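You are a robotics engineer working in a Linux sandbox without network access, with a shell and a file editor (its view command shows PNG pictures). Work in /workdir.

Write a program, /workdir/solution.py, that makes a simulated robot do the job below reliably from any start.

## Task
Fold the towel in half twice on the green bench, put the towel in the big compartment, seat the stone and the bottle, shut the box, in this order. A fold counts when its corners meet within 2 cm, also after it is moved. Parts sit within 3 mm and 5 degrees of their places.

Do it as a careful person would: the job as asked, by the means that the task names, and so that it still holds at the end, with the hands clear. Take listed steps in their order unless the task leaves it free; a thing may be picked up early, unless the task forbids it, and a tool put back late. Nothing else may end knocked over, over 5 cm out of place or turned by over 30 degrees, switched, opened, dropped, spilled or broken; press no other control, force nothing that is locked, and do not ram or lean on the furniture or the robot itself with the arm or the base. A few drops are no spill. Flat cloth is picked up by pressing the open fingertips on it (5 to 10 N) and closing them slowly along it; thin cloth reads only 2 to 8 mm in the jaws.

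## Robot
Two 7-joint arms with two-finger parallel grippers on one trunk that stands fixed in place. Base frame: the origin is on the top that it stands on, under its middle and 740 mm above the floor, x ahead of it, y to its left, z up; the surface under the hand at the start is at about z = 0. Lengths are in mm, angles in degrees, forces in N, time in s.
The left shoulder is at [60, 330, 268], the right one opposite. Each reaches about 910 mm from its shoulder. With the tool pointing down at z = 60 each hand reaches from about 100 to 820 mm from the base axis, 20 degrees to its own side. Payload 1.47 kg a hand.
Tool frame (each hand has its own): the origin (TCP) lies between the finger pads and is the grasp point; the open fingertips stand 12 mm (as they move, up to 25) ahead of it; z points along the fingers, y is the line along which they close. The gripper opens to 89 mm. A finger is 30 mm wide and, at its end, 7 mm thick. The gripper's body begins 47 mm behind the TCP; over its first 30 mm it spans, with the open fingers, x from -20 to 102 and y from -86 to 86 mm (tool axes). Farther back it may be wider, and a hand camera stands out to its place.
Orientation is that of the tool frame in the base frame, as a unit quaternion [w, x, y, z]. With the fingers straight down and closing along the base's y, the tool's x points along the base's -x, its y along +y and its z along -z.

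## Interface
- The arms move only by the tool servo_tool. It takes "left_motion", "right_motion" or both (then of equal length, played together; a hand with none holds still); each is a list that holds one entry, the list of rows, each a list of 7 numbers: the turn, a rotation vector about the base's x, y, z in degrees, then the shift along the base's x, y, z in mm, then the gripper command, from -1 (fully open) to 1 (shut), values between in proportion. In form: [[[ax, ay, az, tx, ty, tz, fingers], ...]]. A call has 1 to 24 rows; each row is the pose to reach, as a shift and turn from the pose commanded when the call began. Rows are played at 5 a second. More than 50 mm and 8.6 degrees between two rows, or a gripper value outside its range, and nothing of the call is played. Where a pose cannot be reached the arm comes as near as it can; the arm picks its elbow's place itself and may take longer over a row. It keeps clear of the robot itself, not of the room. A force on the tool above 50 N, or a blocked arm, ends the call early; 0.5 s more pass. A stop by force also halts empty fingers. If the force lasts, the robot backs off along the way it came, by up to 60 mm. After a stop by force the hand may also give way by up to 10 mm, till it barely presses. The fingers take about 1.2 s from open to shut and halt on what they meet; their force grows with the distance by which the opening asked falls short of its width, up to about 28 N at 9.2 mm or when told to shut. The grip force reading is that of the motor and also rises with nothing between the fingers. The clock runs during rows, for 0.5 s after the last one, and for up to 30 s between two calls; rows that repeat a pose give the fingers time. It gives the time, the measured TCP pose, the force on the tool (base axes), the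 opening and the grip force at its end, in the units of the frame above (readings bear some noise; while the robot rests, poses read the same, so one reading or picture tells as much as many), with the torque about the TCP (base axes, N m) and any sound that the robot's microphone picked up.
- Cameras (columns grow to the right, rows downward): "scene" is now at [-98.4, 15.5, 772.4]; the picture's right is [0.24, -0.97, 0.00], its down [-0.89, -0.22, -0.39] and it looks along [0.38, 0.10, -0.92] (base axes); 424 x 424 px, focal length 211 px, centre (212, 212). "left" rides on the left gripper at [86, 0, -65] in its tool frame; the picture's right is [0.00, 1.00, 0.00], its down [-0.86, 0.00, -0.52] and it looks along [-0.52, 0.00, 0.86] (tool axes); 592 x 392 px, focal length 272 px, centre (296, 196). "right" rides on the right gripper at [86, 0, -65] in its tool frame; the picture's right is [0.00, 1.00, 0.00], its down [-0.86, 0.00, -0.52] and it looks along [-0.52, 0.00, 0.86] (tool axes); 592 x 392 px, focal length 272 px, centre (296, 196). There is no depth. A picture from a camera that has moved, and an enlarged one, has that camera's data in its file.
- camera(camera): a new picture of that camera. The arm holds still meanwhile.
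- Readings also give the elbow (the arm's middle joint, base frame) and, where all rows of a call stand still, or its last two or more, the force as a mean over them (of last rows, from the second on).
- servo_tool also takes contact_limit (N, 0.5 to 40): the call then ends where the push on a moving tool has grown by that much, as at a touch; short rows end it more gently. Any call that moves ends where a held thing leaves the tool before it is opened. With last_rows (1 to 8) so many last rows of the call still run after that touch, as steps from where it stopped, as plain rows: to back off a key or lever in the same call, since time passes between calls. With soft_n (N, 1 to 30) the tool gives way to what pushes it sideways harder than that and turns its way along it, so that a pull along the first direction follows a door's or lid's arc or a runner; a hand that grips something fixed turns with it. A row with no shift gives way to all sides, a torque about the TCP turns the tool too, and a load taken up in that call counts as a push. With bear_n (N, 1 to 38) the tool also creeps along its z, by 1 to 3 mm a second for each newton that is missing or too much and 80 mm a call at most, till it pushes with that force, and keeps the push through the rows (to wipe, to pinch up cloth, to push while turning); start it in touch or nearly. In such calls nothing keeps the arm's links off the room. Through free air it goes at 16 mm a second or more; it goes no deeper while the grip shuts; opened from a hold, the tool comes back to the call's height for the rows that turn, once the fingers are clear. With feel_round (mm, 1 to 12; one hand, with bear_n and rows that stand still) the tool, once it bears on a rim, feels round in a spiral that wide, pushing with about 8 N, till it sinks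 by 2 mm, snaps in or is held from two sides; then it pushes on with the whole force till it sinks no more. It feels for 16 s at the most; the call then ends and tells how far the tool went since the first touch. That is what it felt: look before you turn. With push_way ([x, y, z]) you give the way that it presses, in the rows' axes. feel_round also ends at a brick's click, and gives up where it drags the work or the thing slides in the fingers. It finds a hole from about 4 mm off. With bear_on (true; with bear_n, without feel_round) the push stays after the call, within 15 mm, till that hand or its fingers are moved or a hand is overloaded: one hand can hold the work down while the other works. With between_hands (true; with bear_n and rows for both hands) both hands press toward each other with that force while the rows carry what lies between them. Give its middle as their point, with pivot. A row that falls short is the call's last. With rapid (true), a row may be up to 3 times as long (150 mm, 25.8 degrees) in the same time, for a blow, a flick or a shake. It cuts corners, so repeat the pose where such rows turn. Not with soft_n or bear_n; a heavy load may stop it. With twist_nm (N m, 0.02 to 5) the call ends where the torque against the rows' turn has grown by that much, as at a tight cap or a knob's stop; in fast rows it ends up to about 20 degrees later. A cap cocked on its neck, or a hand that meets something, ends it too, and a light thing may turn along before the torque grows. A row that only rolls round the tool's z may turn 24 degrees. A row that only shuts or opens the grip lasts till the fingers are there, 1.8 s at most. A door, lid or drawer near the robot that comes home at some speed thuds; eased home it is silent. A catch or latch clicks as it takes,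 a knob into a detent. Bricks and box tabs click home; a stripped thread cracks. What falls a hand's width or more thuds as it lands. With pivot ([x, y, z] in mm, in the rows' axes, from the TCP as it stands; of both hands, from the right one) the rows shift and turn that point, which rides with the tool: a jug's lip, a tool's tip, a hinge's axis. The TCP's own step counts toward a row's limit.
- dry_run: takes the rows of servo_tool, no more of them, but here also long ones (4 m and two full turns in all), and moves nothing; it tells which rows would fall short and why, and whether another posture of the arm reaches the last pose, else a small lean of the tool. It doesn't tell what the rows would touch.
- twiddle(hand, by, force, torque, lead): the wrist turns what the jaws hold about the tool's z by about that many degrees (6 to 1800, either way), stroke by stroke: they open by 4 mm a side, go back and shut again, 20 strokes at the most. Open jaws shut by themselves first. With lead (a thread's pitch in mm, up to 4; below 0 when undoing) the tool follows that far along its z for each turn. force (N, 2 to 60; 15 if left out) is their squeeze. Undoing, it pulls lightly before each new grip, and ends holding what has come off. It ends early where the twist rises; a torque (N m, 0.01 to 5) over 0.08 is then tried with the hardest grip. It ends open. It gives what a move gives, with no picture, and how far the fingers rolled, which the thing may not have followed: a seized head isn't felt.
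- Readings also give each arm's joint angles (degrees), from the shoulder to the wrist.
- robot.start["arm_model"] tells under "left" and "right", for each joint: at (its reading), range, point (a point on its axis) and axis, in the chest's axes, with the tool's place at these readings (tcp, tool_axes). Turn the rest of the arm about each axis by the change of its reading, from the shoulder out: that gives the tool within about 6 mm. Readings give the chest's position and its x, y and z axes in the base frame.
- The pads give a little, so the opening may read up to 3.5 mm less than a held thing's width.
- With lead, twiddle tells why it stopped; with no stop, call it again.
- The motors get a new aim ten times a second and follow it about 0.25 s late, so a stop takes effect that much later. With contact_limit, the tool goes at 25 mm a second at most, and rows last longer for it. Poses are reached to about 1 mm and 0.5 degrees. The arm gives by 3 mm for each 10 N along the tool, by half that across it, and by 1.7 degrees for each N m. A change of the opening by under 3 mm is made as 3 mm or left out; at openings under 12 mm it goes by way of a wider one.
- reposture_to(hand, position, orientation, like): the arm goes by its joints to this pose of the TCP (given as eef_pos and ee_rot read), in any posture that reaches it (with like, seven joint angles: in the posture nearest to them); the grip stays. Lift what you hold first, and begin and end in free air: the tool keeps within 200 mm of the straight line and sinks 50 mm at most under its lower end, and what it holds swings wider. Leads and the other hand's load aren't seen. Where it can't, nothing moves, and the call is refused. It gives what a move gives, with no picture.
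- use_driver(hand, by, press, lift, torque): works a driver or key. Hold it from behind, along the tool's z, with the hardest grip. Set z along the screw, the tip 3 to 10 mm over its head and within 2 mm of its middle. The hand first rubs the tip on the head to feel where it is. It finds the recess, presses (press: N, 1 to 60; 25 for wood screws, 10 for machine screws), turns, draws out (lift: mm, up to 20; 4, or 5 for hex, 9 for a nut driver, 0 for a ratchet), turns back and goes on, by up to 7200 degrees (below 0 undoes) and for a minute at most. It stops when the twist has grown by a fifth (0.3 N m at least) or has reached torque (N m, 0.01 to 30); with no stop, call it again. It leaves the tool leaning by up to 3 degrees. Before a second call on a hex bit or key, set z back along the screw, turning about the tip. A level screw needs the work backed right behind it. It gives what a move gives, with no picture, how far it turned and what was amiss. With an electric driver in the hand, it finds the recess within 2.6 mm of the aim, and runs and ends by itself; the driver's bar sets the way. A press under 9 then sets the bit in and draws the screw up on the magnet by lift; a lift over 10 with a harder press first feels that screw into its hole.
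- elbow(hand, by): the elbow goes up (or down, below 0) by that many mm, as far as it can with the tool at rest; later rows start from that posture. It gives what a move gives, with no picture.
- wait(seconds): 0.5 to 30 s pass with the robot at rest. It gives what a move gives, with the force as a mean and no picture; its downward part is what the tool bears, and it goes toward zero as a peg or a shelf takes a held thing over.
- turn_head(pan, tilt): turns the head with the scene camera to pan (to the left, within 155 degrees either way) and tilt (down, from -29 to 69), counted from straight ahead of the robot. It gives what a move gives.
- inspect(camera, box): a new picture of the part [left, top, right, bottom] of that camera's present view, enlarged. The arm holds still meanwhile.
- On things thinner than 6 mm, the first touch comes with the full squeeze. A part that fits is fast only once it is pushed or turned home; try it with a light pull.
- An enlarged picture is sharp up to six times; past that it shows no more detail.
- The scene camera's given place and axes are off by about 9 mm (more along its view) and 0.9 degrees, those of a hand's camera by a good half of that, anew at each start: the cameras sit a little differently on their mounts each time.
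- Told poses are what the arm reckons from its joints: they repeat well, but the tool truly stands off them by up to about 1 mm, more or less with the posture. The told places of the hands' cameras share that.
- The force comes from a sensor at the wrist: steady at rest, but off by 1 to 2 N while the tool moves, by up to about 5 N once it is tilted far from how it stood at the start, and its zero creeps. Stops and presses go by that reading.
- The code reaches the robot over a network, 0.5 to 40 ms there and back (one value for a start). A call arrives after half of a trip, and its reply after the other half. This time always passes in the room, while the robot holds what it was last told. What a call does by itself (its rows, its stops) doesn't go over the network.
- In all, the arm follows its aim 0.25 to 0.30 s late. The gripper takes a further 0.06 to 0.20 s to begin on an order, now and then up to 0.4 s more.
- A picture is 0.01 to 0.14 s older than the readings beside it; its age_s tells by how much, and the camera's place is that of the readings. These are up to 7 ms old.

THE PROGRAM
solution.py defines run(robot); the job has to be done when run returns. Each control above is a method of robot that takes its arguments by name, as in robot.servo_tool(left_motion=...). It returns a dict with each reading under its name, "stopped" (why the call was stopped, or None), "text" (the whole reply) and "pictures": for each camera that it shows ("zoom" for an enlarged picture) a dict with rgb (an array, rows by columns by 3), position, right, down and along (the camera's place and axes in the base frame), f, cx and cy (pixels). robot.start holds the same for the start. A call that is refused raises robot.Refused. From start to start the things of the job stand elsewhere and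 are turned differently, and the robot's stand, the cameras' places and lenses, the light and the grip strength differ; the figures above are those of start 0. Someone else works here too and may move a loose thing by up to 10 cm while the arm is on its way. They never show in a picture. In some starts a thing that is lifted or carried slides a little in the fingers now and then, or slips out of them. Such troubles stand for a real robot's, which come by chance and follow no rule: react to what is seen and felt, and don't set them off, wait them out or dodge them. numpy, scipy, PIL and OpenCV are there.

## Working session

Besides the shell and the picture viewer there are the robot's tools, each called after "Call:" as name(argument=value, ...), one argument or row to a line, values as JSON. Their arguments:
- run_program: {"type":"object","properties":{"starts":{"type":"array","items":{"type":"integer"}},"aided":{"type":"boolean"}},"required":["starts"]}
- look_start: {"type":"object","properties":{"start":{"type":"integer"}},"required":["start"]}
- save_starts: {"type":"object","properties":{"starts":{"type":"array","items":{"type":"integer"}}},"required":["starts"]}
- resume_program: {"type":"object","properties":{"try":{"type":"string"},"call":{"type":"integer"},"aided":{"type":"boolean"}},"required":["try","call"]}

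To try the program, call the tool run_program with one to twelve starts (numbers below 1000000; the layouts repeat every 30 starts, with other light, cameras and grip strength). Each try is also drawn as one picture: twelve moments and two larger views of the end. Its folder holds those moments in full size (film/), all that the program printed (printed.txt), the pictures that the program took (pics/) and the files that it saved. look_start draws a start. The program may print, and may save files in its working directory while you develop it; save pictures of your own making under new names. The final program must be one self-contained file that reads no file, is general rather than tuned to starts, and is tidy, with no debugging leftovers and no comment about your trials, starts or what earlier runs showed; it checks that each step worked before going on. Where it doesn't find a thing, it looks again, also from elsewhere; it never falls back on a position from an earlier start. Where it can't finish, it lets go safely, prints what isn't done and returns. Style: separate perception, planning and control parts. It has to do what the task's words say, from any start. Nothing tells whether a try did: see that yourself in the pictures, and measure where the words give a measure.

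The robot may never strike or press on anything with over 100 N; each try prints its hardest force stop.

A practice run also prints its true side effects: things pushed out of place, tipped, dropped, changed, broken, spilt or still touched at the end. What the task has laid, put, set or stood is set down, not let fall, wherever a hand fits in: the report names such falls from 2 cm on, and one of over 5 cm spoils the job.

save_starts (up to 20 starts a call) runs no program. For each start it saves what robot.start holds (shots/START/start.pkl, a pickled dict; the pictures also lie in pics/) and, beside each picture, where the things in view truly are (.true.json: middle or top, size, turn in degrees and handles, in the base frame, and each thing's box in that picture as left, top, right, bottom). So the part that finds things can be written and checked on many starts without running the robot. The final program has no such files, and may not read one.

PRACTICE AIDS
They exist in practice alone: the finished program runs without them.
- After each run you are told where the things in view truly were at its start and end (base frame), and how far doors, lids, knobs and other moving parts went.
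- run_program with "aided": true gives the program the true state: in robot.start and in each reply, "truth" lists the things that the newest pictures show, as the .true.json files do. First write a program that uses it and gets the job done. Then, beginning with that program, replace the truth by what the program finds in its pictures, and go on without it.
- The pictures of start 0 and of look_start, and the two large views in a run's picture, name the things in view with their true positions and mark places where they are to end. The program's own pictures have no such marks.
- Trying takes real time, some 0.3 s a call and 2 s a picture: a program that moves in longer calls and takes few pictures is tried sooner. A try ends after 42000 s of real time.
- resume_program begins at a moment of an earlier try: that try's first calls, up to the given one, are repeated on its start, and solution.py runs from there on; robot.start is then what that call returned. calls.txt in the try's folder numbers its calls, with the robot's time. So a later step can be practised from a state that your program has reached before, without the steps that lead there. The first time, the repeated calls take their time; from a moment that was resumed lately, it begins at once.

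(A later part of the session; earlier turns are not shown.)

```bash
cd /workdir && cat src/a_head.py
```

```text
"""Fold the towel twice, pack the cleaning kit and shut its box.

Lengths are in mm and angles in degrees, in the robot's base frame, unless a name says otherwise.
The file has four parts: perception (pictures to poses), planning (poses to motions),
control (motions to robot calls) and the job, which ties them together step by step.
"""
import contextlib
import copy
import itertools
import re
from dataclasses import dataclass, field, replace
from functools import cached_property

import cv2
import numpy as np
from scipy import ndimage
from scipy.optimize import least_squares
from scipy.spatial.transform import Rotation
from scipy.stats import siegelslopes

HANDS = ("left", "right")
SIDES = {"left": 1, "right": -1}
UP = np.array([0.0, 0.0, 1.0])
FULL_OPENING = 89.0


class Trouble(Exception):
    """A step did not work out; the caller may look again and retry."""


# ======================================================================================
# Geometry shared by all parts
# ======================================================================================

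def other(hand):
    return HANDS[hand == "left"]


def unit(vector):
    vector = np.asarray(vector, float)
    return vector / np.maximum(np.linalg.norm(vector, axis=-1, keepdims=True), 1e-9)


def norm(vector):
    return np.linalg.norm(vector, axis=-1)


def heading(vector):
    vector = np.asarray(vector, float)
    return np.degrees(np.arctan2(vector[..., 1], vector[..., 0]))


def direction(angle):
    angle = np.radians(angle)
    return np.stack([np.cos(angle), np.sin(angle)], -1)


def left_of(vector):
    vector = np.asarray(vector, float)
    return np.stack([-vector[..., 1], vector[..., 0]], -1)


def wrap(angle, period=360.0):
    return (angle + period / 2) % period - period / 2


def at_height(xy, z):
    xy = np.asarray(xy, float)[..., :2]
    return np.concatenate([xy, np.broadcast_to(z, xy.shape[:-1])[..., None]], -1)


def placed(frames, along, across=0.0, turned=0.0):
    """The frames that lie ahead of and to the left of the given ones. A frame on the bench is (x, y, facing)."""
    ahead = direction(frames[..., 2])
    return np.concatenate([frames[..., :2] + along * ahead + across * left_of(ahead), frames[..., 2:3] + turned], -1)


def moved(frame, origin, goals):
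    """Where a frame gets to if it goes along with one that moves from `origin` to `goals`."""
    return placed(goals, *Rect(origin[:2], origin[2], (0, 0)).inward(frame), frame[2] - origin[2])


def turn(axis, angle):
    """Rotation matrices about the axis 0, 1 or 2, for one angle or an array of angles."""
    angle = np.radians(angle)
    i, j = (axis + 1) % 3, (axis + 2) % 3
    matrix = np.zeros(np.shape(angle) + (3, 3))
    matrix[..., axis, axis] = 1.0
    matrix[..., i, i] = matrix[..., j, j] = np.cos(angle)
    matrix[..., j, i] = np.sin(angle)
    matrix[..., i, j] = -matrix[..., j, i]
    return matrix


def turn_vector(matrix):
    return Rotation.from_matrix(matrix).as_rotvec(degrees=True)


def turn_matrix(vector):
    return Rotation.from_rotvec(vector, degrees=True).as_matrix()


FINGERS_DOWN = np.diag([-1.0, 1.0, -1.0])


def tool_axes(yaw, pitch=0.0, roll=0.0):
    """Fingers down with the camera on the side opposite to `yaw`; a positive pitch leans the wrist that way too."""
    return turn(2, yaw) @ turn(0, roll) @ turn(1, pitch) @ FINGERS_DOWN


def tip_length(opening):
    """How far the fingertips stand ahead of the tool's origin; the fingers swing on links of 55 mm."""
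    return np.sqrt(55.0 ** 2 - (opening / 2 - 9.0) ** 2) - 30.0


@dataclass
class Pose:
    point: np.ndarray
    axes: np.ndarray

    def shifted(self, shift):
        return Pose(self.point + shift, self.axes)

    def at(self, z):
        return Pose(at_height(self.point, z), self.axes)

    def outward(self, local):
        return self.point + np.asarray(local, float) @ self.axes.T

    def inward(self, points):
        return (np.asarray(points, float) - self.point) @ self.axes

    def then(self, local):
        return Pose(self.point + (self.axes @ local.point[..., None])[..., 0], self.axes @ local.axes)

    def __getitem__(self, index):
        return Pose(self.point[index], self.axes[index])

    def inverse(self):
        return Pose(-self.point @ self.axes, self.axes.T)


@dataclass
class Rect:
    """An upright prism on the bench: a rectangle with its first side along `yaw`, grown all round by `rim`."""
    centre: np.ndarray
    yaw: float
    size: tuple
    height: float = 0.0
    rim: float = 0.0

    def outward(self, local):
        local = np.asarray(local, float)
        along = direction(self.yaw)
        return self.centre + local[..., :1] * along + local[..., 1:2] * left_of(along)

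    def inward(self, points):
        along = direction(self.yaw)
        return (np.asarray(points, float)[..., :2] - self.centre) @ np.stack([along, left_of(along)], 1)

    def corners(self):
        return self.outward(np.array([[1, 1], [-1, 1], [-1, -1], [1, -1]]) * (np.array(self.size) / 2 + self.rim))

    def sides(self, spacing):
        """For each side, frames along it that face inwards."""
        corners = self.corners()
        return [at_height(np.linspace(start, end, int(norm(end - start) / spacing) + 1), heading(left_of(end - start)))
                for start, end in zip(corners, np.roll(corners, -1, 0))]

    def lattice(self, spacing):
        steps = [np.linspace(-side / 2, side / 2, int(side / spacing) + 2) for side in self.size]
        return self.outward(np.stack(np.meshgrid(*steps), -1).reshape(-1, 2))

    def distance(self, points):
        """Signed distance from the outline, negative inside."""
        along, across = np.moveaxis(np.abs(self.inward(points)) - np.array(self.size) / 2, -1, 0)
        return np.sqrt(along.clip(0) ** 2 + across.clip(0) ** 2) + np.maximum(along, across).clip(max=0) - self.rim


def disc(centre, radius, height=0.0):
    return Rect(np.asarray(centre, float)[:2], 0.0, (0.0, 0.0), height, radius)


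def bounding_rect(points, height=0.0):
    centre, size, yaw = cv2.minAreaRect(np.asarray(points, np.float32)[:, :2].copy())
    if size[0] < size[1]:
        size, yaw = size[::-1], yaw + 90
    return Rect(np.array(centre), yaw, size, height)


def cuboid(length, width, low, high):
    return np.array(list(itertools.product((-length / 2, length / 2), (-width / 2, width / 2), (low, high))))


def drum(radius, low, high):
    return np.concatenate([at_height(radius * direction(np.arange(0, 360, 15)), z) for z in (low, high)])


# ======================================================================================
# The things of the job and the fixed parts of the robot
# ======================================================================================

BOTTLE_BODY, BOTTLE_CAP = drum(13.9, 0, 30.5), drum(6.9, 35, 44.3)
HULLS = {"box": cuboid(202, 264, 0, 62), "shut box": cuboid(202, 264, 0, 67), "lid": cuboid(202, 264, 6, 11),
         "stone": cuboid(75, 25, 0, 25), "bottle": np.r_[BOTTLE_BODY, BOTTLE_CAP]}
KNOB = drum(15, 11, 39)
BOX_WALL, BOX_FLOOR, INSERT_TOP = 7.0, 6.0, 20.0
COMPARTMENT = Rect(np.array([0.0, -31.0]), 0.0, (188.0, 188.0))
SEATS = {"stone": (37.6, 88.15, 8.0), "bottle": (-50.05, 89.9, 8.0), "lid": (0.0, 0.0, 56.0)}
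POCKETS = {"stone": cuboid(76.6, 26.4, 12, 12) + SEATS["stone"], "bottle": drum(14.8, 12, 12) + SEATS["bottle"]}
TOWEL_SIDE = 300.0
SHOULDER = {"left": np.array([60.0, 330.0, 268.0]), "right": np.array([60.0, -330.0, 268.0])}
FEET = [disc((x, side * 330), radius, height) for x, radius, height in ((60, 63, 14), (60, 50, 268), (-15, 25, 60))
        for side in (1, -1)] + [disc((0, 0), 46, 100)]


@dataclass
class Thing:
    """A rigid thing; its pose is that of the middle of its underside."""
    name: str
    pose: Pose

    @property
    def upright(self):
        return self.pose.axes[2, 2] > 0.9

    @property
    def yaw(self):
        return float(heading(self.pose.axes[:, 0 if self.upright else 2]))

    @property
    def prism(self):
        points = self.pose.outward(np.r_[HULLS[self.name], KNOB] if self.name == "lid" else HULLS[self.name])
        return bounding_rect(points, points[:, 2].max())

    @property
    def centre(self):
        return self.prism.centre

    @property
    def floor(self):
        """The height of what it rests on."""
        return self.pose.point[2] - (0.0 if self.upright else 14.0)

    @property
    def skin(self):
        """Points all over its top and its underside."""
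        low = self.pose.outward(HULLS[self.name])[:, 2].min()
        return np.concatenate([at_height(self.prism.lattice(45), z) for z in (low, self.prism.height)])


def standing(xy, yaw, z=0.0):
    return Pose(at_height(xy, z), turn(2, yaw))


def lying(xy, yaw, z=0.0):
    """The pose of the bottle on its side, with its middle over `xy` and its cap towards `yaw`."""
    return Pose(at_height(xy - 22.5 * direction(yaw), z + 14.0), turn(2, yaw) @ turn(1, 90))
```

```bash
cd /workdir && cat > /tmp/e1.py <<'EOF'
import sys; sys.path.insert(0,'dev')
from ed import *
sub('a_head.py','from functools import cached_property','from functools import cached_property, reduce')
sub('g_strokes.py','''        hull = cv2.convexHull(np.concatenate(spots).astype(np.float32))[:, 0]
        normals = -left_of(unit(np.roll(hull, -1, 0) - hull))
        gaps = (points @ normals.T - (hull * normals).sum(1)).max(-1)
        return np.minimum(gaps, self.sequel.sweeps(towel, points)) if self.sequel else gaps
''','''        hull = cv2.approxPolyDP(cv2.convexHull(np.concatenate(spots).astype(np.float32)), 2.0, True)[:, 0]
        gaps = reduce(np.maximum, ((points - start) @ left_of(unit(start - end)) for start, end in zip(hull, np.roll(hull, -1, 0))))
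        return np.minimum(gaps, self.sequel.sweeps(towel, points)) if self.sequel else gaps

    def leeway(self, towel, name, points):
        """How much farther than need be each set of a thing's points lies from the way of the towel and the jaws."""
        return self.sweeps(towel, points).min(-1) - LEEWAY[name] / (1 if self.stroke.kind in ("spread", "pinch") else 4)
''')
s=open('src/g_strokes.py').read().replace('BERTH','LEEWAY'); open('src/g_strokes.py','w').write(s)
between('g_strokes.py','def plan_parking(',None,'''def plan_parking(thing, course, towel, room):
    """A carry that takes a thing out of a course's way, or else to where a second one does; None if there is neither."""
    def cost_of(points):
        shared = np.max([norm(points - SHOULDER[hand][:2]) for hand in HANDS], axis=0).min(1)
        leeway = course.leeway(towel, thing.name, points)
        return np.where(leeway > 6, 0.3 * (850 - shared).clip(0) + 3 * (25 + LEEWAY[thing.name] / 2 - leeway).clip(0), np.inf)

    def carries(start, batches):
        return filter(None, (plan_carry(start, goals, costs, room) for goals, costs in batches))

    clear = list(free_poses(thing, room, cost_of))
    relays = (relay for relay in carries(thing, handy_poses(thing, thing, room)) if any(carries(Thing(thing.name, relay.goal), clear)))
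    return next(itertools.chain(carries(thing, clear), relays if clear else ()), None)
''')
sub('g_parts.py','''    clearance = room.without(thing.name).clearance(points).min(1)
''','''    neighbours = [prism.distance(points) - 26 * big for name, prism in room.without(thing.name).prisms.items() if name in SEATS]
    clearance = reduce(np.minimum, neighbours, room.without(*SEATS).clearance(points)).min(1)
''')
sub('g_parts.py','order = np.argsort(costs)[:min(len(free), 1200 if thing.upright else 300)]','''order = np.argsort(costs)[:np.isfinite(costs).sum()]
    order = np.r_[order[:300], order[300::len(order) // 900 + 1]] if thing.upright else order[:300]''')
EOF
python3 /tmp/e1.py && sed -i 's/BERTH/LEEWAY/g' dev/t15.py && grep -n "class Room" -A48 src/*.py | cut -d- -f3- | head -80; grep -n "BERTH" src/*.py; cat dev/t12.py
```

```text
src/f_route.py:4:class Room:
    """What the arms have to keep clear of: walls as (point, inward normal), named prisms, refused (hand, joints)."""
    bench: Rect
    walls: list
    prisms: dict
    refused: list = field(default_factory=list)

    def without(self, *names):
        return replace(self, prisms={name: prism for name, prism in self.prisms.items() if name not in names})

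    def with_open_box(self):
        """The same room with the four walls of the box in place of its whole body."""
        if "box" not in self.prisms:
            return self
        box = self.prisms["box"]
        length, width = box.size
        sides = [((end * (length - BOX_WALL) / 2, 0), (BOX_WALL, width)) for end in (-1, 1)]
        sides += [((0, end * (width - BOX_WALL) / 2), (length, BOX_WALL)) for end in (-1, 1)]
        walls = {index: Rect(box.outward(middle), box.yaw, size, box.height) for index, (middle, size) in enumerate(sides)}
        return replace(self, prisms={**self.without("box").prisms, **walls})

    def clearance(self, points):
        """How far points on the bench lie from its edge and from all that stands on it."""
        return np.min([-self.bench.distance(points)] + [prism.distance(points) for prism in [*self.prisms.values(), *FEET]], 0)


def posture_gap(hand, joints, room, other_joints, opening=FULL_OPENING, load=None):
    """Least distance of a travelling arm from everything; `load` has points of a held thing, in tool axes."""
    tool = arm_chain(hand, joints)[2]
    prisms = [*room.prisms.values(), *FEET, disc((0, 0), 2000.0, HULLS["box"][:, 2].max())]
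    gaps = [room_gap(hand, joints, room.walls), things_gap(tool, gripper_points(opening), prisms),
            arms_gap({hand: joints, other(hand): other_joints})]
    if load is not None:
        walls = [Rect(point - 500 * normal, heading(normal), (1000, 4000), 2000.0) for point, normal in room.walls]
        gaps.append(things_gap(tool, load, prisms + walls + [disc((-30, 0), 50, 500)]))
        points = tool.point[..., None, :] + load[::2] @ np.swapaxes(tool.axes, -1, -2)
        for arm, posture, last in ((hand, joints, 3), (other(hand), other_joints, 6)):
            distances = norm(points[..., None, :] - arm_spheres(arm, posture)[..., None, SPHERE_JOINTS <= last, :])
            gaps.append((distances - SPHERE_RADII[SPHERE_JOINTS <= last]).min((-1, -2)))
    return np.min(gaps, axis=0)


def posture_margin(hand, joints, room, opening=FULL_OPENING):
    """How far a posture is from those that the robot cannot or will not take beside the resting other arm."""
    spheres = arm_spheres(hand, joints)[..., WRIST_SPHERES, :]
    margins = [3 * (joint_slack(joints) - 3), reach_slack(joints), room_gap(hand, joints, room.walls) - 13,
               things_gap(arm_chain(hand, joints)[2], gripper_points(opening), FEET[2:4]) - 21,
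               arms_gap({hand: joints, other(hand): resting_posture(other(hand))}) - 32, 3 * (joints[..., 5] - 6)]
    for prism in [*room.prisms.values(), disc((0, 0), 2000.0)]:
src/j_folder.py:72:        berth = BERTH[name] if course.stroke.kind in ("spread", "pinch") else BERTH[name] / 4
from t9 import *
def draw(room,s,k=.27):
    im=np.full((int(1100*k),int(1700*k),3),255,np.uint8); P=lambda p:np.stack([(850-np.asarray(p)[...,1])*k,(800-np.asarray(p)[...,0])*k],-1).astype(np.int32)
    cv2.fillPoly(im,[P(room.bench.corners())],(200,240,200))
    p,n=room.walls[0]; cv2.polylines(im,[P([p-20*n+left_of(n)*900,p-20*n-left_of(n)*900])],0,(0,0,0),2)
    for q in room.prisms.values(): cv2.fillPoly(im,[P(q.corners())],(90,140,190))
    for q in FEET: cv2.circle(im,tuple(P(q.centre).tolist()),int(q.rim*k),(90,90,90),-1)
    cv2.putText(im,str(s),(4,18),0,.6,(0,0,255)); return im,P
def sheet(ims,n=4):
    ims=ims+[0*ims[0]+255]*(-len(ims)%n); cv2.imwrite('/workdir/dev/m.png',np.vstack([np.hstack(ims[i:i+n]) for i in range(0,len(ims),n)]))
if __name__=='__main__':
  ims=[]
  for s in range(20):
    room,th=true_room(s); im,P=draw(room,s); room=room.without(*SEATS); b=room.bench
    C=b.corners(); E=np.array([np.r_[a+(c-a)*t,heading(left_of(c-a))] for a,c in zip(C,np.roll(C,-1,0)) for t in np.arange(0,1,10/norm(c-a))])
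    free=np.min([room.clearance(placed(E,a,b)[:,:2]) for a in (40,80,120,160) for b in (-78,-40,0,40,78)],axis=0)
    for i,hand in enumerate(HANDS):
        m=np.max([np.min([poise((Jaw(hand,side),),[placed(E,a)],h,[T],room,o)[1] for a,h,o in ((-20,40,60.),(12,0,60.),(-8,5,5.))],axis=0) for side in (1,-1) for T in (35.,45.)],axis=0)
        for e in E[(m>5)&(free>0)]: cv2.circle(im,tuple(P(placed(e,-15-20*i)).tolist()),2,((255,0,0),(0,0,255))[i],-1)
    ims.append(im)
  sheet(ims)
```

```bash
cd /workdir && cat > /tmp/e2.py <<'EOF'
import sys; sys.path.insert(0,'dev')
from ed import *
between('j_folder.py','    def _choose(self, holds):','    def _laid(','''    def _choose(self, holds):
        """The best course for one of the holds, with the loose things taken out of its way."""
        place = self.place
        covered = [name for name, prism in self.loose.items() if place.towel.depth_inside(prism.centre) > 0]
        spots = self.failed_bites + [self.loose[name].centre for name in covered] * 3
        wary = [replace(hold, cost=hold.cost + 25 * sum(norm(bite[:2] - spot) < 35 for bite in hold.bites for spot in spots))
                for hold in holds]
        for course in self.planner.courses(wary, place.towel, self.loose, self.shifts_made):
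            approaches = [plan_approach(part, place.room.without(*SEATS)) for part in (course, course.sequel)[:1 + course.ends_at_berth]]
            if all(approach is not None for approach in approaches):
                stuck = next((name for name in reversed(SEATS) if name not in covered and not self._clear(name, course)
                              and self.planner.shun(name)), None)
                return self._choose(holds) if stuck else (course, approaches)
        raise Trouble("the hands do not get at the towel")

    def _clear(self, name, course):
        """Takes a thing out of a course's way. Returns whether that could be done."""
        place = self.place

        def plan(thing):
            return plan_parking(thing, course, place.towel, place.room)

        for _ in range(8):
            if name not in place.things or course.leeway(place.towel, name, place.things[name].prism.lattice(15)) > 0:
                return True
            with contextlib.suppress(Trouble):
                if plan(place.measure(name)) is None:
                    break
                self.packer.put_aside(name, plan)
        return False

''')
sub('g_strokes.py','''    SHIFTING, IN_THE_WAY = 16.0, {"stone": 5.0, "bottle": 5.0, "lid": 8.0}
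    RUNS, HANDLE_TURNS = np.arange(0.0, 441.0, 40.0), (90.0, 0.0, 45.0, -45.0)
''','''    SHIFTING, RUNS, HANDLE_TURNS = 16.0, np.arange(0.0, 441.0, 40.0), (90.0, 0.0, 45.0, -45.0)
''')
sub('g_strokes.py','''        self.frames, self.stations, self.meetings, self.berths = {}, {}, {}, {}
''','''        self.frames, self.stations, self.meetings, self.berths = {}, {}, {}, {}
        self.in_the_way = {"stone": 5.0, "bottle": 5.0, "lid": 10.0}

    def shun(self, name):
        """Makes courses that have a thing in their way cost more. Returns whether that may still change the choice."""
        self.in_the_way[name] = min(5 * self.in_the_way[name], 300.0)
        return self.in_the_way[name] < 300.0
''')
sub('g_strokes.py','self.IN_THE_WAY[name]','self.in_the_way[name]')
sub('i_parts.py','''        for _ in range(3):
            if to_seat(place.measure(name)):
                break
            self.put_aside(name, lambda thing: plan_relay(thing, place.things["box"], place.room))
''','''        def to_free_spot(thing):
            return plan_relay(thing, place.things["box"], place.room)

        for _ in range(4):
            thing = place.measure(name)
            if to_seat(thing):
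                break
            unseated = [place.things[later] for later in list(SEATS)[list(SEATS).index(name):] if later in place.things]
            movable = filter(to_free_spot, sorted(unseated, key=lambda near: near is not thing and near.prism.distance(thing.centre)))
            self.put_aside(next(movable, thing).name, to_free_spot)
''')
EOF
python3 /tmp/e2.py; grep -v "INHAND\|PEEK" runs/197_start1/log.txt | tail -32 | cut -c1-230
```

```text
[674 1051s] folded? [5.  8.8] 0.99
[674 1051s] TOWEL seen flip top 23 [[-1,6,1],[-17,-1,7],[-5,1,3],[-10,4,2]] 7 18
[674 1051s] COURSE shift (Jaw(hand='left', side=-1, lean=0.0),) 33.34 [[428.0, 170.0, -45.0]] [ 187.6 -142.   -45.8]
[685 1074s] STOP servo_tool stopped in row 4 (left hand): the held thing left the tool
[700 1088s] folded? [7. 8.] 0.98
[700 1088s] TOWEL seen flip top 22 [[0,6,1],[-18,-1,7],[-5,1,4],[-10,3,2]] 8 20
[700 1088s] COURSE shift (Jaw(hand='left', side=1, lean=24.0),) 31.74 [[195.0, -143.0, 89.0]] [  -7.6 -137.5   89.2]
[703 1093s] SCOOP stow 1 Jaw(hand='right', side=-1, lean=0.0) [[ -71.4 -167.6   -0.5    8.    46. ]] [[ 112.5 -608.  -398.    16.   -15. ]] [-2.4  0.   0.3] 5.24
[722 1124s] TOWEL pushed top 21 [[25,14,1],[9,43,4],[21,20,4],[24,24,2]] 8 34
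[728 1134s] TOWEL bitten 2.1 top 22 [[23,14,1],[13,45,22],[22,20,13],[25,24,7]] 12 39
[733 1151s] TOWEL carried top 215 [[20,185,10],[0,3,215],[0,-22,205],[29,191,16]] 26 286
[735 1155s] TOWEL landed top 81 [[193,197,34],[33,47,35],[31,23,25],[200,200,44]] 25 245
[743 1169s] TOWEL loosed top 82 [[193,197,34],[-3,42,21],[7,18,13],[200,200,43]] 27 267
[746 1175s] FEEL 62.0 0.91
[747 1176s] TOWEL tips top 82 [[204,167,34],[-3,27,21],[5,2,13],[211,169,43]] 27 267
[750 1182s] FEEL 6.91 1.73
[754 1188s] FEEL 6.91 1.47
[758 1193s] FEEL 6.91 1.38
[760 1195s] TOWEL felt top 82 [[204,167,34],[-4,26,14],[4,2,7],[210,169,43]] 27 268
[764 1199s] TEXT right hand out of reach, row 1 [ 54.9 -30.6  -0.  139.9  -0.1  70.7  -0.1] [-48.9 -28.4 -29.1 150.9 -23.2  65.8  61.6]
[781 1221s] TOWEL seen stow top 82 [[337,-589,34],[86,-590,14],[79,-615,7],[343,-591,43]] 27 268
[800 1254s] COURSE spread (Jaw(hand='right', side=-1, lean=0.0),) 5.78 [[180.0, -631.0, 270.0]] [ 352. -440.  435.]
[808 1264s] STOP servo_tool stopped in row 15 (right hand): the held thing left the tool
[809 1274s] TROUBLE the towel is not in the fingers
[815 1283s] TROUBLE the towel is not in view
[817 1284s] TROUBLE the towel is not in view
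[819 1285s] TROUBLE the towel is not in view
[821 1286s] TROUBLE the towel is not in view
[823 1288s] TROUBLE the towel is not in view
[825 1289s] TROUBLE the towel is not in view
[827 1290s] TROUBLE the towel is not in view
[827 1290s] TOWEL end top 82 [[331,-586,37],[84,-602,12],[79,-621,7],[336,-589,47]] 20 262
```

```bash
cd /workdir && ls -t dev/*.py | head -30; grep -l "restore(" dev/*.py | xargs ls -t | head -4; for f in $(grep -l "restore(" dev/*.py | xargs ls -t | grep -v tail | head -2); do echo "# $f"; cat $f; done; cat dev/vs.py; cat dev/nop.py; grep -n "def open_edges" -A40 src/c_edges.py
```

```text
dev/t15.py
dev/t26.py
dev/t25.py
dev/t24.py
dev/lib.py
dev/e1.py
dev/t23.py
dev/x1.py
dev/t22.py
dev/t21.py
dev/t20.py
dev/t19.py
dev/cloth.py
dev/p3.py
dev/t18.py
dev/t17.py
dev/t16.py
dev/t14.py
dev/t13.py
dev/t12.py
dev/t11.py
dev/vs.py
dev/fs.py
dev/nop.py
dev/e75.py
dev/e76.py
dev/t10.py
dev/t9.py
dev/tail.py
dev/fl.py
dev/x1.py
dev/hooks.py
dev/e55.py
dev/e54.py
# dev/x1.py
def run(robot):
    place,d=restore(robot,'193_start3/s528.pkl'); a=place.arms
    print(a.joints('right'),a.pose('right').point)
    try: place.rest('right')
    except Trouble as t: print(t)
    print(a.joints('right'),a.pose('right').point,_S.get('troubles'))
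# dev/hooks.py
def KK(): return np.array(_S['truth']['towel']['own_corners'], float)
def tw(tag, frame=None):
    t = _S['truth'].get('towel')
    if t:
        K = KK(); D = np.sort(norm(K[:, None] - K)[np.triu_indices(4, 1)]).round().astype(int).tolist()
        L = K if frame is None else np.c_[Rect(frame[:2], frame[2], (0, 0)).inward(K), K[:, 2]]
        note('TOWEL', tag, 'top', int(t['top_z']), str(L.round().astype(int).tolist()).replace(' ', ''), D[1], D[5])
        return D
def keep(place, stroke=None, station=None, **more):
    pickle.dump(dict(bench=vars(place.bench), wall=place.wall, things={n: vars(t.pose) for n, t in place.things.items()}, mounts=place.eyes.mounts, opening=place.arms.opening, stroke=stroke and (vars(stroke), station), **more), open(f"s{_S['calls']:03d}.pkl", 'wb'))
def restore(robot, path):
    d = pickle.load(open('/workdir/runs/' + path, 'rb')); _S['calls'] = int(path[-7:-4])
    place = _S['place'] = Workplace(Spy(robot))
    place.bench, place.wall = Rect(**d['bench']), d['wall']
    place.things = {n: Thing(n, Pose(**p)) for n, p in d['things'].items()}
    place.eyes.mounts = d['mounts']; place.arms.opening.update(d.get('opening', {}))
    for t in robot.start.get('truth') or []: _S['truth'][t['name']] = t
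    return place, d
def stash(f, course, grips): keep(f.place, stance=[vars(j) for j in course.stance], grips=grips, meeting=vars(_S['meeting']), station_=course.station); note('HALVE', course.stance, course.station, course.cost)
FILM = []; NCOL = 7; PEEK = True
def film(im, tag):
    h, w = im.shape[:2]; im = cv2.resize((255 * (np.asarray(im)[:, (w - h) // 2:][:, :h] / 255) ** .8).astype(np.uint8), (256, 256), interpolation=cv2.INTER_AREA)
    cv2.putText(im, tag, (4, 14), 0, 0.5, (255, 255, 0)); FILM.append(im); ims = FILM + [0 * im] * (-len(FILM) % NCOL)
    cv2.imwrite('strip.png', np.vstack([np.hstack(ims[i:i + NCOL]) for i in range(0, len(ims), NCOL)])[..., ::-1]); cv2.imwrite(f'f{len(FILM):02d}_{tag.split()[0]}.png', im[..., ::-1])
def snap(hand, box, tag): film(list(_S['place'].arms.robot.inspect(camera=hand, box=box)['pictures'].values())[0]['rgb'], tag)
def scene_at(p, r, tag): film(_S['place'].eyes.enlarge('scene', p + drum(r, -r / 2, r / 2)).rgb, tag)
def peek(tag, m):
    _S['meeting'] = m
    if not PEEK: return
    arms = _S['place'].arms; h = m.holder if tag in ('taken', 'hang') else m.runner
    if tag == 'offer': snap(m.holder, [186, 110, 406, 330], tag)
    elif tag == 'ran': scene_at(arms.pose(h).point, 80, tag)
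    else: snap(h, [176, 130, 416, 370], tag)
    if 'towel' in _S['truth']: t = arms.pose(h); K = KK(); i = norm(K - t.point).argmin(); note('PEEK', tag, i, t.inward(K[i]) - [0, 0, 24.5])
def peek2(tag, f):
    if not PEEK: return
    if tag in ('hang',): f.place.overlook(); scene_at(at_height(f.state[:, :2].mean(0), f.state[0, 3] * .6), 220, 'two')
    else:
        for h in f.hands: snap(h, [100, 0, 492, 392], f'{tag} {h}')
def pick(robot, cases):
    n = robot.start['time']
    return min(cases, key=lambda c: abs(float([l for l in open('/workdir/runs/' + c[:-8] + 'calls.txt') if l.startswith(str(int(c[-7:-4])) + ' ')][0].split()[1]) - n))
def turn_no(n):
    import os
    return int(os.getcwd().split('runs/')[-1][:3]) % n
from views import *
ims=[]
for c in sys.argv[2:]:
    v=load(f'/workdir/runs/{sys.argv[1]}/v{int(c):03d}.pkl'); im=v.rgb.astype(np.uint8); h=int(os.environ.get('H',260)); im=cv2.resize(im,(im.shape[1]*h//im.shape[0],h),interpolation=cv2.INTER_AREA); cv2.putText(im,c,(4,14),0,.5,(255,255,0)); ims.append(im)
save(ims,int(os.environ.get('N',4)))
def _seat2(p, name): raise TimeoutError
Packer.seat = _seat2
127:def open_edges(views, bench, wall):
128-    """Frames along the bench's front edge, and along an end of it beyond which views from above show the reddish floor."""
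129-    def floor_share(frames):
130-        beyond = at_height(np.stack([placed(frames[8:-8], -out) for out in (90.0, 130.0, 170.0)]), 0.0)
131-        return np.any([view.sample(view.colours[..., 0], view.project(beyond)) > 0.5 for view in views], axis=0).mean()
132-
133-    _, *ends, front = sorted(bench.sides(10.0), key=lambda frames: frames[:, :2].mean(0) @ wall[1])
134-    return np.concatenate([front] + [end for end in ends if floor_share(end) > 0.2])
135-
136-
137-def share_of(view, material, points):
138-    pixels = view.project(points)
139-    return float(view.sample(view.material(material), pixels).sum() / max(view.holds(pixels).sum(), 1))
140-
141-
142-def rough_places(view, name, region, rest, floor):
143-    """(x, y, yaw) at which the thing's outline best covers each patch of its colour within `region`."""
144-    hull = HULLS[name]
145-    size = np.ptp(hull, axis=0)
146-    bench, own = view.material("bench"), view.material(MATERIALS[name])
147-    body = ~bench & ~view.material("dark") if name == "bottle" and not floor else own
148-    yaws = np.arange(0, 360, 15) if rest is lying else [0] if name == "bottle" else np.arange(0, 180, 6)
149-    for pixels in blobs(ndimage.binary_closing(own), 12)[:30]:
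150-        middle = view.on_plane(pixels.mean(0), floor + size[2] / 2)
151-        share = len(pixels) * view.pixel_size(middle) ** 2 / (size[0] * size[1])
152-        if region.distance(middle) > 0 or not 0.15 < share < 4:
153-            continue
154-        grid = Grid(view.on_plane(pixels.mean(0), floor), 1.5 * size.max(), size.max() / 40)
155-        evidence = grid.show(view, 1.0 * body - (~own if floor else bench), floor)
156-        best = []
157-        for yaw in yaws:
158-            shadow = grid.cells(view.on_plane(view.project(rest(middle[:2], yaw, floor).outward(hull)), floor))
159-            inside = np.zeros(evidence.shape, np.float32)
160-            cv2.fillConvexPoly(inside, cv2.convexHull(shadow.clip(-999, 999).round().astype(np.int32)), 1.0)
161-            scores = cv2.filter2D(evidence, -1, 2 * inside - cv2.dilate(inside, np.ones((9, 9))), borderType=cv2.BORDER_CONSTANT)
162-            _, score, _, cell = cv2.minMaxLoc(scores)
163-            best.append((score, *(middle[:2] + (np.array(cell) - len(scores) // 2) * grid.cell), yaw))
164-        yield np.array(max(best)[1:])
165-
166-
167-def fit_thing(views, name, place, rest=standing, floor=0.0):
```

```bash
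cd /workdir && sed -n '705,723p' runs/197_start1/calls.txt | cut -c1-200; N=4 H=300 python3 dev/vs.py 197_start1 700 709 712 722 2>&1 | tail -2; ls runs/197_start1/v7[01]*.pkl
```

```text
705 1095.8 s reposture_to
706 1096.7 s servo_tool
707 1096.7 s camera
708 1098.3 s servo_tool
709 1100.5 s servo_tool
710 1100.5 s camera
711 1101.7 s servo_tool
712 1106.2 s servo_tool
713 1107.8 s servo_tool
714 1108.5 s servo_tool
715 1111.3 s reposture_to
716 1114.2 s reposture_to
717 1116.2 s servo_tool
718 1118.2 s reposture_to
719 1120.9 s reposture_to
720 1122.7 s reposture_to
721 1123.7 s servo_tool
722 1123.7 s inspect
723 1125.3 s servo_tool
                  ~~~~^^^^^^^^
FileNotFoundError: [Errno 2] No such file or directory: '/workdir/runs/197_start1/v709.pkl'
runs/197_start1/v700.pkl
runs/197_start1/v703.pkl
runs/197_start1/v707.pkl
runs/197_start1/v710.pkl
```

```bash
cd /workdir && python3 - <<'EOF'
import sys; sys.path.insert(0,'dev')
from ed import *
sub('dev/hooks.py',"mounts=place.eyes.mounts,","mounts=place.eyes.mounts, edges=place.edges,")
sub('dev/hooks.py',"    return place, d\n","""    n = place.wall[1]; back, *ends, front = sorted(place.bench.sides(10.), key=lambda f: f[:, :2].mean(0) @ n)
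    place.edges = d.get('edges', np.r_[front, max(ends, key=lambda f: f[0, :2] @ -left_of(n))])
    return place, d
def folder_of(robot, path):
    place, d = restore(robot, path); f = Folder(place, Packer(place))
    if d.get('stroke'): f.stroke, f.station = Stroke(**d['stroke'][0]), d['stroke'][1]; f.stroke = next((s for s in (HALVE, SPREAD) if s == f.stroke), f.stroke)
    f.middle = None if f.station is None else f.stroke.middle(f.station)
    return f
""")
EOF
cat > dev/r1.py <<'EOF'
def _slide(self, course):
    force = (6., 12., 18.)[turn_no(3)]; h = self.hands[0]; start = course.carry[0][0, :3]
    self._play([self._at_height(2.0)] * 3, bear_n=force)
    def rep():
        self.eyes.look(h); K = KK(); f = self.state[0]; p = self.arms.pose(h)
        print(force, p.point, self.arms.force(h), np.array(self.arms.reply[h + '_moment']) * 1000, Rect(f[:2], f[2], (0, 0)).inward(K).round().tolist())
    rep()
    self._glide(course.lay, 12.0, settle=2, bear_n=force); rep()
    self._glide([self._at_height(80.0)], 20.0); rep()
    raise TimeoutError
Folder._slide = _slide
def run(robot):
    f = folder_of(robot, '197_start1/s700.pkl')
    try: f.make(f.find_holds())
    except TimeoutError: pass
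EOF
sh dev/b.sh dev/cloth.py dev/r1.py && python3 dev/chk.py; N=4 H=300 python3 dev/vs.py 197_start1 700 707 710 722
```

```text
(no output)
```

View /workdir/dev/m.png

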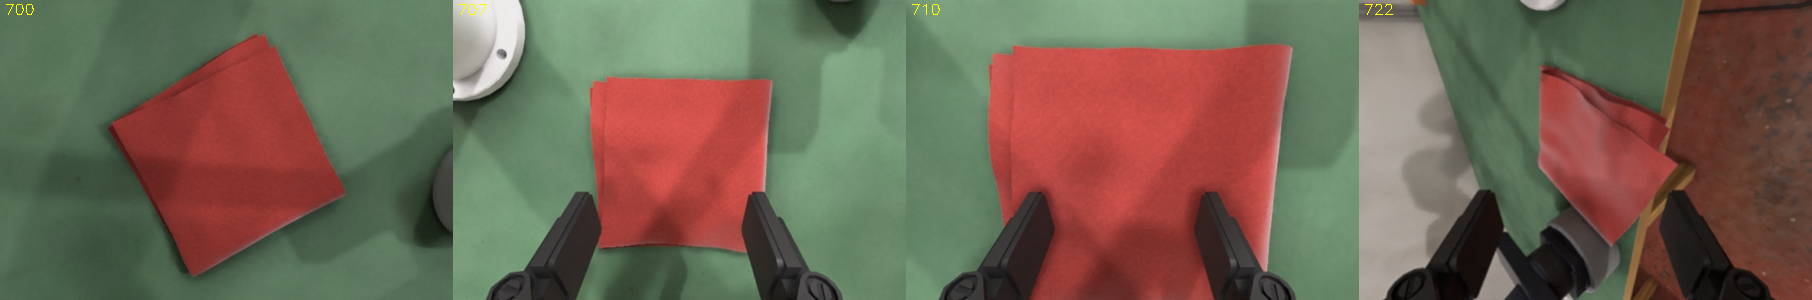

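Call:
resume_program(
  try="197_start1",
  call=700,
  aided=true,
)

```text
start 1: the program ran to its end; ended at 1132 s after 28 calls; force stops 0; side effects: none; picture: runs/198_start1/film.png
truly, at the start (base frame, mm): towel middle [238.0, -217.0, 16.0], its own corners [[220.0, -220.0, 1.0], [170.0, -253.0, 15.0], [188.0, -258.0, 22.0], [314.0, -128.0, 1.0]], 28% lying open; green bench top [283.0, -219.0, 0.0], turned -91.0 degrees; cleaning kit box middle [173.0, -586.0, 31.0], turned -38.0 degrees; oilstone middle [55.0, -127.0, 13.0], turned 38.0 degrees; kit box lid middle [391.0, 21.0, 20.0], turned 170.0 degrees
truly, at the end (base frame, mm): towel middle [21.0, -132.0, 4.0], its own corners [[-56.0, -203.0, 1.0], [-73.0, -172.0, 4.0], [-61.0, -197.0, 4.0], [-57.0, -193.0, 2.0]], 28% lying open; green bench top [283.0, -219.0, 0.0], turned -91.0 degrees; big compartment top [154.0, -611.0, 6.0], turned -38.0 degrees; cleaning kit box middle [173.0, -586.0, 31.0], turned -38.0 degrees; oilstone middle [522.0, -333.0, 13.0], turned -95.0 degrees; dropper bottle middle [-3.0, -758.0, 23.0], turned -141.0 degrees; kit box lid middle [477.0, -655.0, 20.0], turned -10.0 degrees
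6.0 [ 200.2 -143.    23.5] [-0.4  1.   6.4] [-140.  -10.  -20.] [[-75.0, 78.0], [-57.0, 86.0], [-70.0, 84.0], [-65.0, 82.0]]
6.0 [  -0.3 -136.1   24.6] [0.7 0.2 1.2] [-90.  10.  20.] [[-66.0, 46.0], [-35.0, 63.0], [-60.0, 51.0], [-56.0, 47.0]]
6.0 [  -3.5 -137.6  100. ] [0.1 0.2 0. ] [-50.  10.  20.] [[-66.0, 46.0], [-35.0, 63.0], [-60.0, 51.0], [-56.0, 47.0]]
```

Call:
resume_program(
  try="197_start1",
  call=700,
  aided=true,
)

```text
start 1: the program ran to its end; ended at 1129 s after 29 calls; force stops 0; side effects: none; picture: runs/199_start1/film.png
truly, at the start (base frame, mm): towel middle [238.0, -217.0, 16.0], its own corners [[220.0, -220.0, 1.0], [170.0, -253.0, 15.0], [188.0, -258.0, 22.0], [314.0, -128.0, 1.0]], 28% lying open; green bench top [283.0, -219.0, 0.0], turned -91.0 degrees; cleaning kit box middle [173.0, -586.0, 31.0], turned -38.0 degrees; oilstone middle [55.0, -127.0, 13.0], turned 38.0 degrees; kit box lid middle [391.0, 21.0, 20.0], turned 170.0 degrees
truly, at the end (base frame, mm): towel middle [-16.0, -133.0, 4.0], its own corners [[-85.0, -210.0, -8.0], [-95.0, -192.0, -1.0], [-91.0, -204.0, -5.0], [-88.0, -200.0, -5.0]], 25% lying open; green bench top [283.0, -219.0, 0.0], turned -91.0 degrees; big compartment top [154.0, -611.0, 6.0], turned -38.0 degrees; cleaning kit box middle [173.0, -586.0, 31.0], turned -38.0 degrees; oilstone middle [522.0, -333.0, 13.0], turned -95.0 degrees; dropper bottle middle [-3.0, -758.0, 23.0], turned -141.0 degrees; kit box lid middle [477.0, -655.0, 20.0], turned -10.0 degrees
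12.0 [ 199.4 -144.1   22.6] [ 0.2  2.3 13.8] [ 190. -110.  -10.] [[-75.0, 78.0], [-59.0, 87.0], [-70.0, 84.0], [-66.0, 82.0]]
12.0 [  -0.2 -136.9   23.8] [ 2.3 -0.2  6. ] [-50. -20.   0.] [[-73.0, 73.0], [-57.0, 83.0], [-69.0, 80.0], [-65.0, 77.0]]
12.0 [  -3.7 -136.1   99.9] [-0.1  0.1  0.3] [-20. -30. -10.] [[-74.0, 75.0], [-56.0, 85.0], [-68.0, 81.0], [-64.0, 78.0]]
```

```bash
cd /workdir && sed -i 's/s700.pkl/s674.pkl/; s/(6., 12., 18.)\[turn_no(3)\]/(6., 18., 12.)[turn_no(3)]/' dev/r1.py && sh dev/b.sh dev/cloth.py dev/r1.py && python3 dev/chk.py; for r in runs/19[3-7]_start*; do grep -H "TOWEL seen \(flip\|halve\)\|TOWEL pushed\|COURSE shift" $r/log.txt | sed 's/runs.//; s/.log.txt//' ; done | python3 -c "
import sys,re
last=None;c=None
for l in sys.stdin:
    if 'COURSE' in l: c=l; continue
    m=re.search(r'(\d+) (\d+)\$',l.strip()); 
    if c and last and l.split(':')[0]==last.split(':')[0]:
        a=re.search(r'(\d+) (\d+)\$',last.strip()); k='flip' in last
        s=re.search(r'\[\[(.*?)\]\] \[(.*?)\]',c); p=[float(x) for x in s[1].split(',')]; q=[float(x) for x in s[2].split()]
        d=int(m[1+k])-int(a[1+k])
        print('F' if k else 'H','L'*('24.0' in c)+'P'*('pushed' in l), round(((p[0]-q[0])**2+(p[1]-q[1])**2)**.5), round(q[2]-p[2]), a[1+k], '%+d'%d, end=' | ')
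    last=l;c=None
"
```

```text
H L 241 70 12 -5 | H  24 11 7 +0 | H  72 1 7 +0 | H  24 2 7 +1 | H L 54 21 8 -1 | H LP 306 3 7 +0 | H LP 54 -6 6 -1 | H  120 -60 10 +5 | H  54 -8 15 -1 | H  24 0 14 +0 | H  24 1 14 +0 | H  24 3 14 -1 | H  24 2 13 +1 | H  24 2 14 +1 | H  24 0 15 +0 | H  24 0 15 -1 | H  24 1 14 +0 | H  24 -1 14 +0 | H  24 1 14 +0 | H  24 -1 14 +0 | H  24 1 14 +0 | H  24 -1 14 +1 | H  24 1 15 -1 | H  24 -1 14 +0 | H  24 2 14 +0 | H  24 -1 14 +1 | H  24 1 15 -1 | H  24 -1 14 +0 | H  24 1 14 +0 | H  24 -1 14 +0 | H  24 2 14 +0 | H  34 1 14 +0 | H  24 0 14 +0 | H  24 1 14 +0 | H  24 1 14 +0 | H  24 1 14 +0 | H  24 1 14 +0 | H  24 0 14 +0 | H  24 0 14 +0 | H  24 0 14 +0 | H  24 1 14 +0 | H  24 0 14 +1 | H  24 1 15 -1 | H  24 0 14 +1 | H  24 0 15 -1 | H  24 0 14 +0 | H  24 1 14 +0 | H  24 0 14 +1 | H  24 1 15 -1 | H  24 0 14 +0 | H  24 1 14 +0 | H  24 0 14 +0 | H P 363 10 5 +2 | F  146 -50 14 +1 | F P 65 2 15 +3 | H P 265 8 9 +4 | H P 366 9 7 +0 | F L 120 13 59 +234 | H L 140 -102 10 -1 | H LP 91 -8 9 +0 | F  99 -28 139 +169 | H P 368 -6 14 -2 | H P 78 -8 10 -4 | F  34 -41 11 +1 | F  24 -72 12 +0 | F P 84 1 12 +1 | H P 368 -2 10 -1 | H P 292 11 21 -2 | H P 228 -10 7 +0 | F  99 90 9 +0 | F P 59 0 9 +4 | H  107 7 5 +0 | H P 343 0 5 +1 | F  366 -90 5 +1 | F LP 203 -1 6 +3 | H  48 -6 11 +0 | H P 52 -1 11 +2 | F  394 -1 18 +2 | F LP 203 0 20 +14 | H P 357 0 4 +0 | F P 70 -1 10 +4 | H P 315 -10 11 +5 | F  0 90 13 +0 | F P 152 0 13 +16 | H LP 332 5 8 +1 | F P 87 1 20 +1 | H LP 299 1 42 +3 | H  120 -93 4 +0 | H P 65 -2 4 -1 | F  96 92 13 +0 | F P 59 0 13 +2 | H P 279 5 5 +0 | F P 100 2 8 +1 | H  131 -13 17 +0 | H  131 -13 17 +0 | H P 289 -7 14 -3 | F P 59 -2 11 +7 | H P 248 5 13 +10 | F  1 -90 12 +0 | F P 153 -1 12 +2 | H P 320 15 8 +0 | F P 140 -1 14 +7 | grep: runs/194_start13/log.txt: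 No such file or directory
grep: runs/195_start13/log.txt: No such file or directory
```

Call:
resume_program(
  try="197_start1",
  call=674,
  aided=true,
)

```text
start 1: the program ran to its end; ended at 1092 s after 27 calls; force stops 0; side effects: none; picture: runs/200_start1/film.png
truly, at the start (base frame, mm): towel middle [238.0, -217.0, 16.0], its own corners [[220.0, -220.0, 1.0], [170.0, -253.0, 15.0], [188.0, -258.0, 22.0], [314.0, -128.0, 1.0]], 28% lying open; green bench top [283.0, -219.0, 0.0], turned -91.0 degrees; cleaning kit box middle [173.0, -586.0, 31.0], turned -38.0 degrees; oilstone middle [55.0, -127.0, 13.0], turned 38.0 degrees; kit box lid middle [391.0, 21.0, 20.0], turned 170.0 degrees
truly, at the end (base frame, mm): towel middle [187.0, -139.0, 12.0], its own corners [[138.0, -228.0, 1.0], [131.0, -211.0, 11.0], [139.0, -226.0, 8.0], [142.0, -219.0, 11.0]], 19% lying open; green bench top [283.0, -219.0, 0.0], turned -91.0 degrees; big compartment top [154.0, -611.0, 6.0], turned -38.0 degrees; cleaning kit box middle [173.0, -586.0, 31.0], turned -38.0 degrees; oilstone middle [522.0, -333.0, 13.0], turned -95.0 degrees; dropper bottle middle [-3.0, -758.0, 23.0], turned -141.0 degrees; kit box lid middle [477.0, -655.0, 20.0], turned -10.0 degrees
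12.0 [429.4 169.5  18.2] [-2.4  1.1 13.4] [160. 330. -10.] [[1.0, -104.0], [-16.0, -97.0], [-4.0, -104.0], [-6.0, -99.0]]
12.0 [ 187.2 -142.7   -5.4] [1.9 0.7 8.5] [-50. 120.   0.] [[27.0, -97.0], [15.0, -91.0], [27.0, -95.0], [24.0, -88.0]]
12.0 [ 187.5 -141.2   95.8] [ 0.6  0.2 -0.2] [-50. 110.   0.] [[27.0, -96.0], [10.0, -89.0], [27.0, -94.0], [24.0, -87.0]]
```

```bash
cd /workdir && ls runs/200_start1/v*.pkl | tail -4; tail -8 runs/200_start1/calls.txt; tail -3 runs/200_start1/log.txt; N=4 H=300 python3 dev/vs.py 200_start1 $(ls runs/200_start1/v*.pkl | tail -3 | sed 's/.*v//; s/.pkl//'); python3 -c "
import pickle,glob
for f in sorted(glob.glob('runs/200_start1/v*.pkl'))[-3:]: t=pickle.load(open(f,'rb'))['tool']['left']; print(t[0],t[1][:,2].round(3),t[2])"
```

```text
runs/200_start1/v691.pkl
runs/200_start1/v693.pkl
runs/200_start1/v696.pkl
runs/200_start1/v699.pkl
694 1083.9 s servo_tool
695 1088.0 s servo_tool
696 1088.1 s camera
697 1089.3 s servo_tool
698 1090.3 s servo_tool
699 1090.3 s camera
700 1091.1 s servo_tool
701 1091.8 s servo_tool
[684 1060s] TOWEL seen flip top 23 [[-1,6,1],[-17,-1,7],[-5,1,3],[-10,4,2]] 7 18
[684 1060s] COURSE shift (Jaw(hand='left', side=-1, lean=0.0),) 33.31 [[428.0, 171.0, -45.0]] [ 187.7 -141.4  -45.8]
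[697 1088s] STOP servo_tool stopped in row 3 (left hand): the held thing left the tool
[429.4 169.5  18.2] [ 0.     0.004 -1.   ] 81.9
[ 187.2 -142.7   -5.4] [ 0.  0. -1.] 85.5
[ 187.5 -141.2   95.8] [ 0.  0. -1.] 80.1
```

View /workdir/dev/m.png

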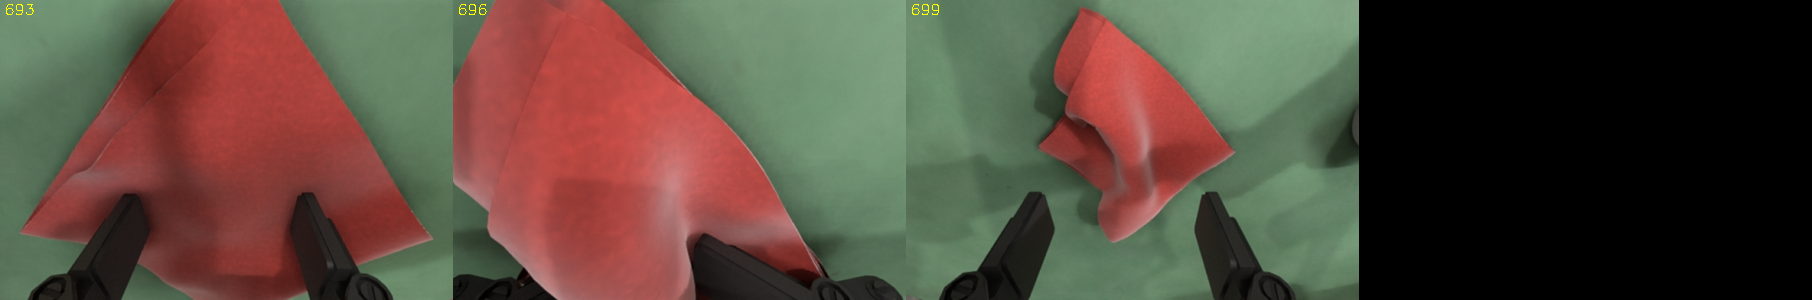

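```bash
cd /workdir && cat > /tmp/e3.py <<'EOF'
import sys; sys.path.insert(0,'dev')
from ed import *
sub('g_strokes.py','''def tightness(margin):''','''def buckling(start, steps):
    """The greatest share of a slide that goes the way the jaws close, in which their fingertips give way."""
    facings = start[2] + np.linspace(0, 1, 5)[:, None] * steps[..., 2]
    return np.abs((direction(facings) * steps[..., :2]).sum(-1)).max(0) / (norm(steps * [1, 1, 0.7]) + 1)


def tightness(margin):''')
sub('g_strokes.py','''            totals[np.abs(steps[:, 2]) > (16''','''            totals += 10 * buckling(start + [0, 0, turned], steps)
            totals[np.abs(steps[:, 2]) > (16''')
sub('g_strokes.py','"shift": Rub(80.0, 80.0, 0.0, 0.0, 6.0)','"shift": Rub(80.0, 80.0, 0.0, 0.0, 11.0)')
sub('j_folder.py','''        start, force = course.carry[0][0, :3], RUBS["shift"].force
        self._play([self._at_height(2.0)] * 3, bear_n=force)
        self._glide(course.lay, 12.0, settle=2, bear_n=force)''','''        start = course.carry[0][0, :3]
        force = RUBS["shift"].force * np.interp(buckling(start, course.station - start), (0.3, 0.65), (1.0, 0.55))
        self._play([self._at_height(2.0)] * 3, bear_n=force)
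        self._glide(course.lay, 10.0, settle=2, bear_n=force)
        hslide(self, force)''')
EOF
python3 /tmp/e3.py; cat >> dev/cloth.py <<'EOF'
def hslide(f, force):
    h = f.hands[0]; note('SLIDE', force, f.arms.pose(h).point, f.arms.force(h), f.arms.width(h))
EOF
cat > dev/r1.py <<'EOF'
def hslide(self, force):
    h = self.hands[0]; self.eyes.look(h); K = KK(); f = self.state[0]; p = self.arms.pose(h)
    print(round(force,1), p.point, f[2], self.arms.force(h), Rect(f[:2], f[2], (0, 0)).inward(K).round().tolist())
_sl = Folder._slide
def _sl2(f, c): hslide(f, 0); _sl(f, c)
Folder._slide = _sl2
def run(robot):
    f = folder_of(robot, '197_start1/s674.pkl')
    for _ in range(3):
        f.make(f.find_holds())
        if f.stroke.kind == 'stow': break
    print(*HIST)
EOF
sh dev/b.sh dev/cloth.py dev/r1.py && python3 dev/chk.py
```

```text
(no output)
```

Call:
resume_program(
  try="197_start1",
  call=674,
  aided=true,
)

```text
start 1: the program crashed; ended at 1080 s after 21 calls; force stops 0; side effects: none; picture: runs/201_start1/film.png
truly, at the start (base frame, mm): towel middle [238.0, -217.0, 16.0], its own corners [[220.0, -220.0, 1.0], [170.0, -253.0, 15.0], [188.0, -258.0, 22.0], [314.0, -128.0, 1.0]], 28% lying open; green bench top [283.0, -219.0, 0.0], turned -91.0 degrees; cleaning kit box middle [173.0, -586.0, 31.0], turned -38.0 degrees; oilstone middle [55.0, -127.0, 13.0], turned 38.0 degrees; kit box lid middle [391.0, 21.0, 20.0], turned 170.0 degrees
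truly, at the end (base frame, mm): towel middle [425.0, 173.0, 5.0], its own corners [[355.0, 96.0, 1.0], [348.0, 112.0, 7.0], [350.0, 100.0, 3.0], [353.0, 105.0, 2.0]], 27% lying open; green bench top [283.0, -219.0, 0.0], turned -91.0 degrees; big compartment top [154.0, -611.0, 6.0], turned -38.0 degrees; cleaning kit box middle [173.0, -586.0, 31.0], turned -38.0 degrees; oilstone middle [522.0, -333.0, 13.0], turned -95.0 degrees; dropper bottle middle [-3.0, -758.0, 23.0], turned -141.0 degrees; kit box lid middle [477.0, -655.0, 20.0], turned -10.0 degrees
0 [428.  170.3  20. ] -45.000000000000014 [0.9 0.3 1.2] [[1.0, -104.0], [-15.0, -97.0], [-5.0, -104.0], [-7.0, -99.0]]
Traceback (most recent call last):
  File "solution.py", line 2107, in play
    self.reply = self.robot.servo_tool(**motions, **options)
                 ~~~~~~~~~~~~~~~~~~~~~^^^^^^^^^^^^^^^^^^^^^^
  File "solution.py", line 3202, in call
    out = getattr(s.r, k)(**kw)
Refused: [11.0] is not a number from 1 to 38

During handling of the above exception, another exception occurred:

Traceback (most recent call last):
  File "solution.py", line 3340, in run
    f.make(f.find_holds())
    ~~~~~~^^^^^^^^^^^^^^^^
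  File "solution.py", line 3145, in make
    self._slide(course)
    ~~~~~~~~~~~^^^^^^^^
  File "solution.py", line 3335, in _sl2
    def _sl2(f, c): hslide(f, 0); _sl(f, c)
                                  ~~~^^^^^^
  File "solution.py", line 3310, in _slide1
    def _slide1(f, c): _slide0(f, c); c.sequel or HIST.append('shift')
                       ~~~~~~~^^^^^^
  File "solution.py", line 2942, in _slide
    self._play([self._at_height(2.0)] * 3, bear_n=force)
    ~~~~~~~~~~^^^^^^^^^^^^^^^^^^^^^^^^^^^^^^^^^^^^^^^^^^
  File "solution.py", line 2819, in _play
    touched = self.arms.play(paths, dict.fromkeys(paths, openings), lenient=True, **options)
  File "solution.py", line 2109, in play
    raise Trouble(f"a move was refused: {refusal}")
<run_path>.Trouble: a move was refused: [11.0] is not a number from 1 to 38
```

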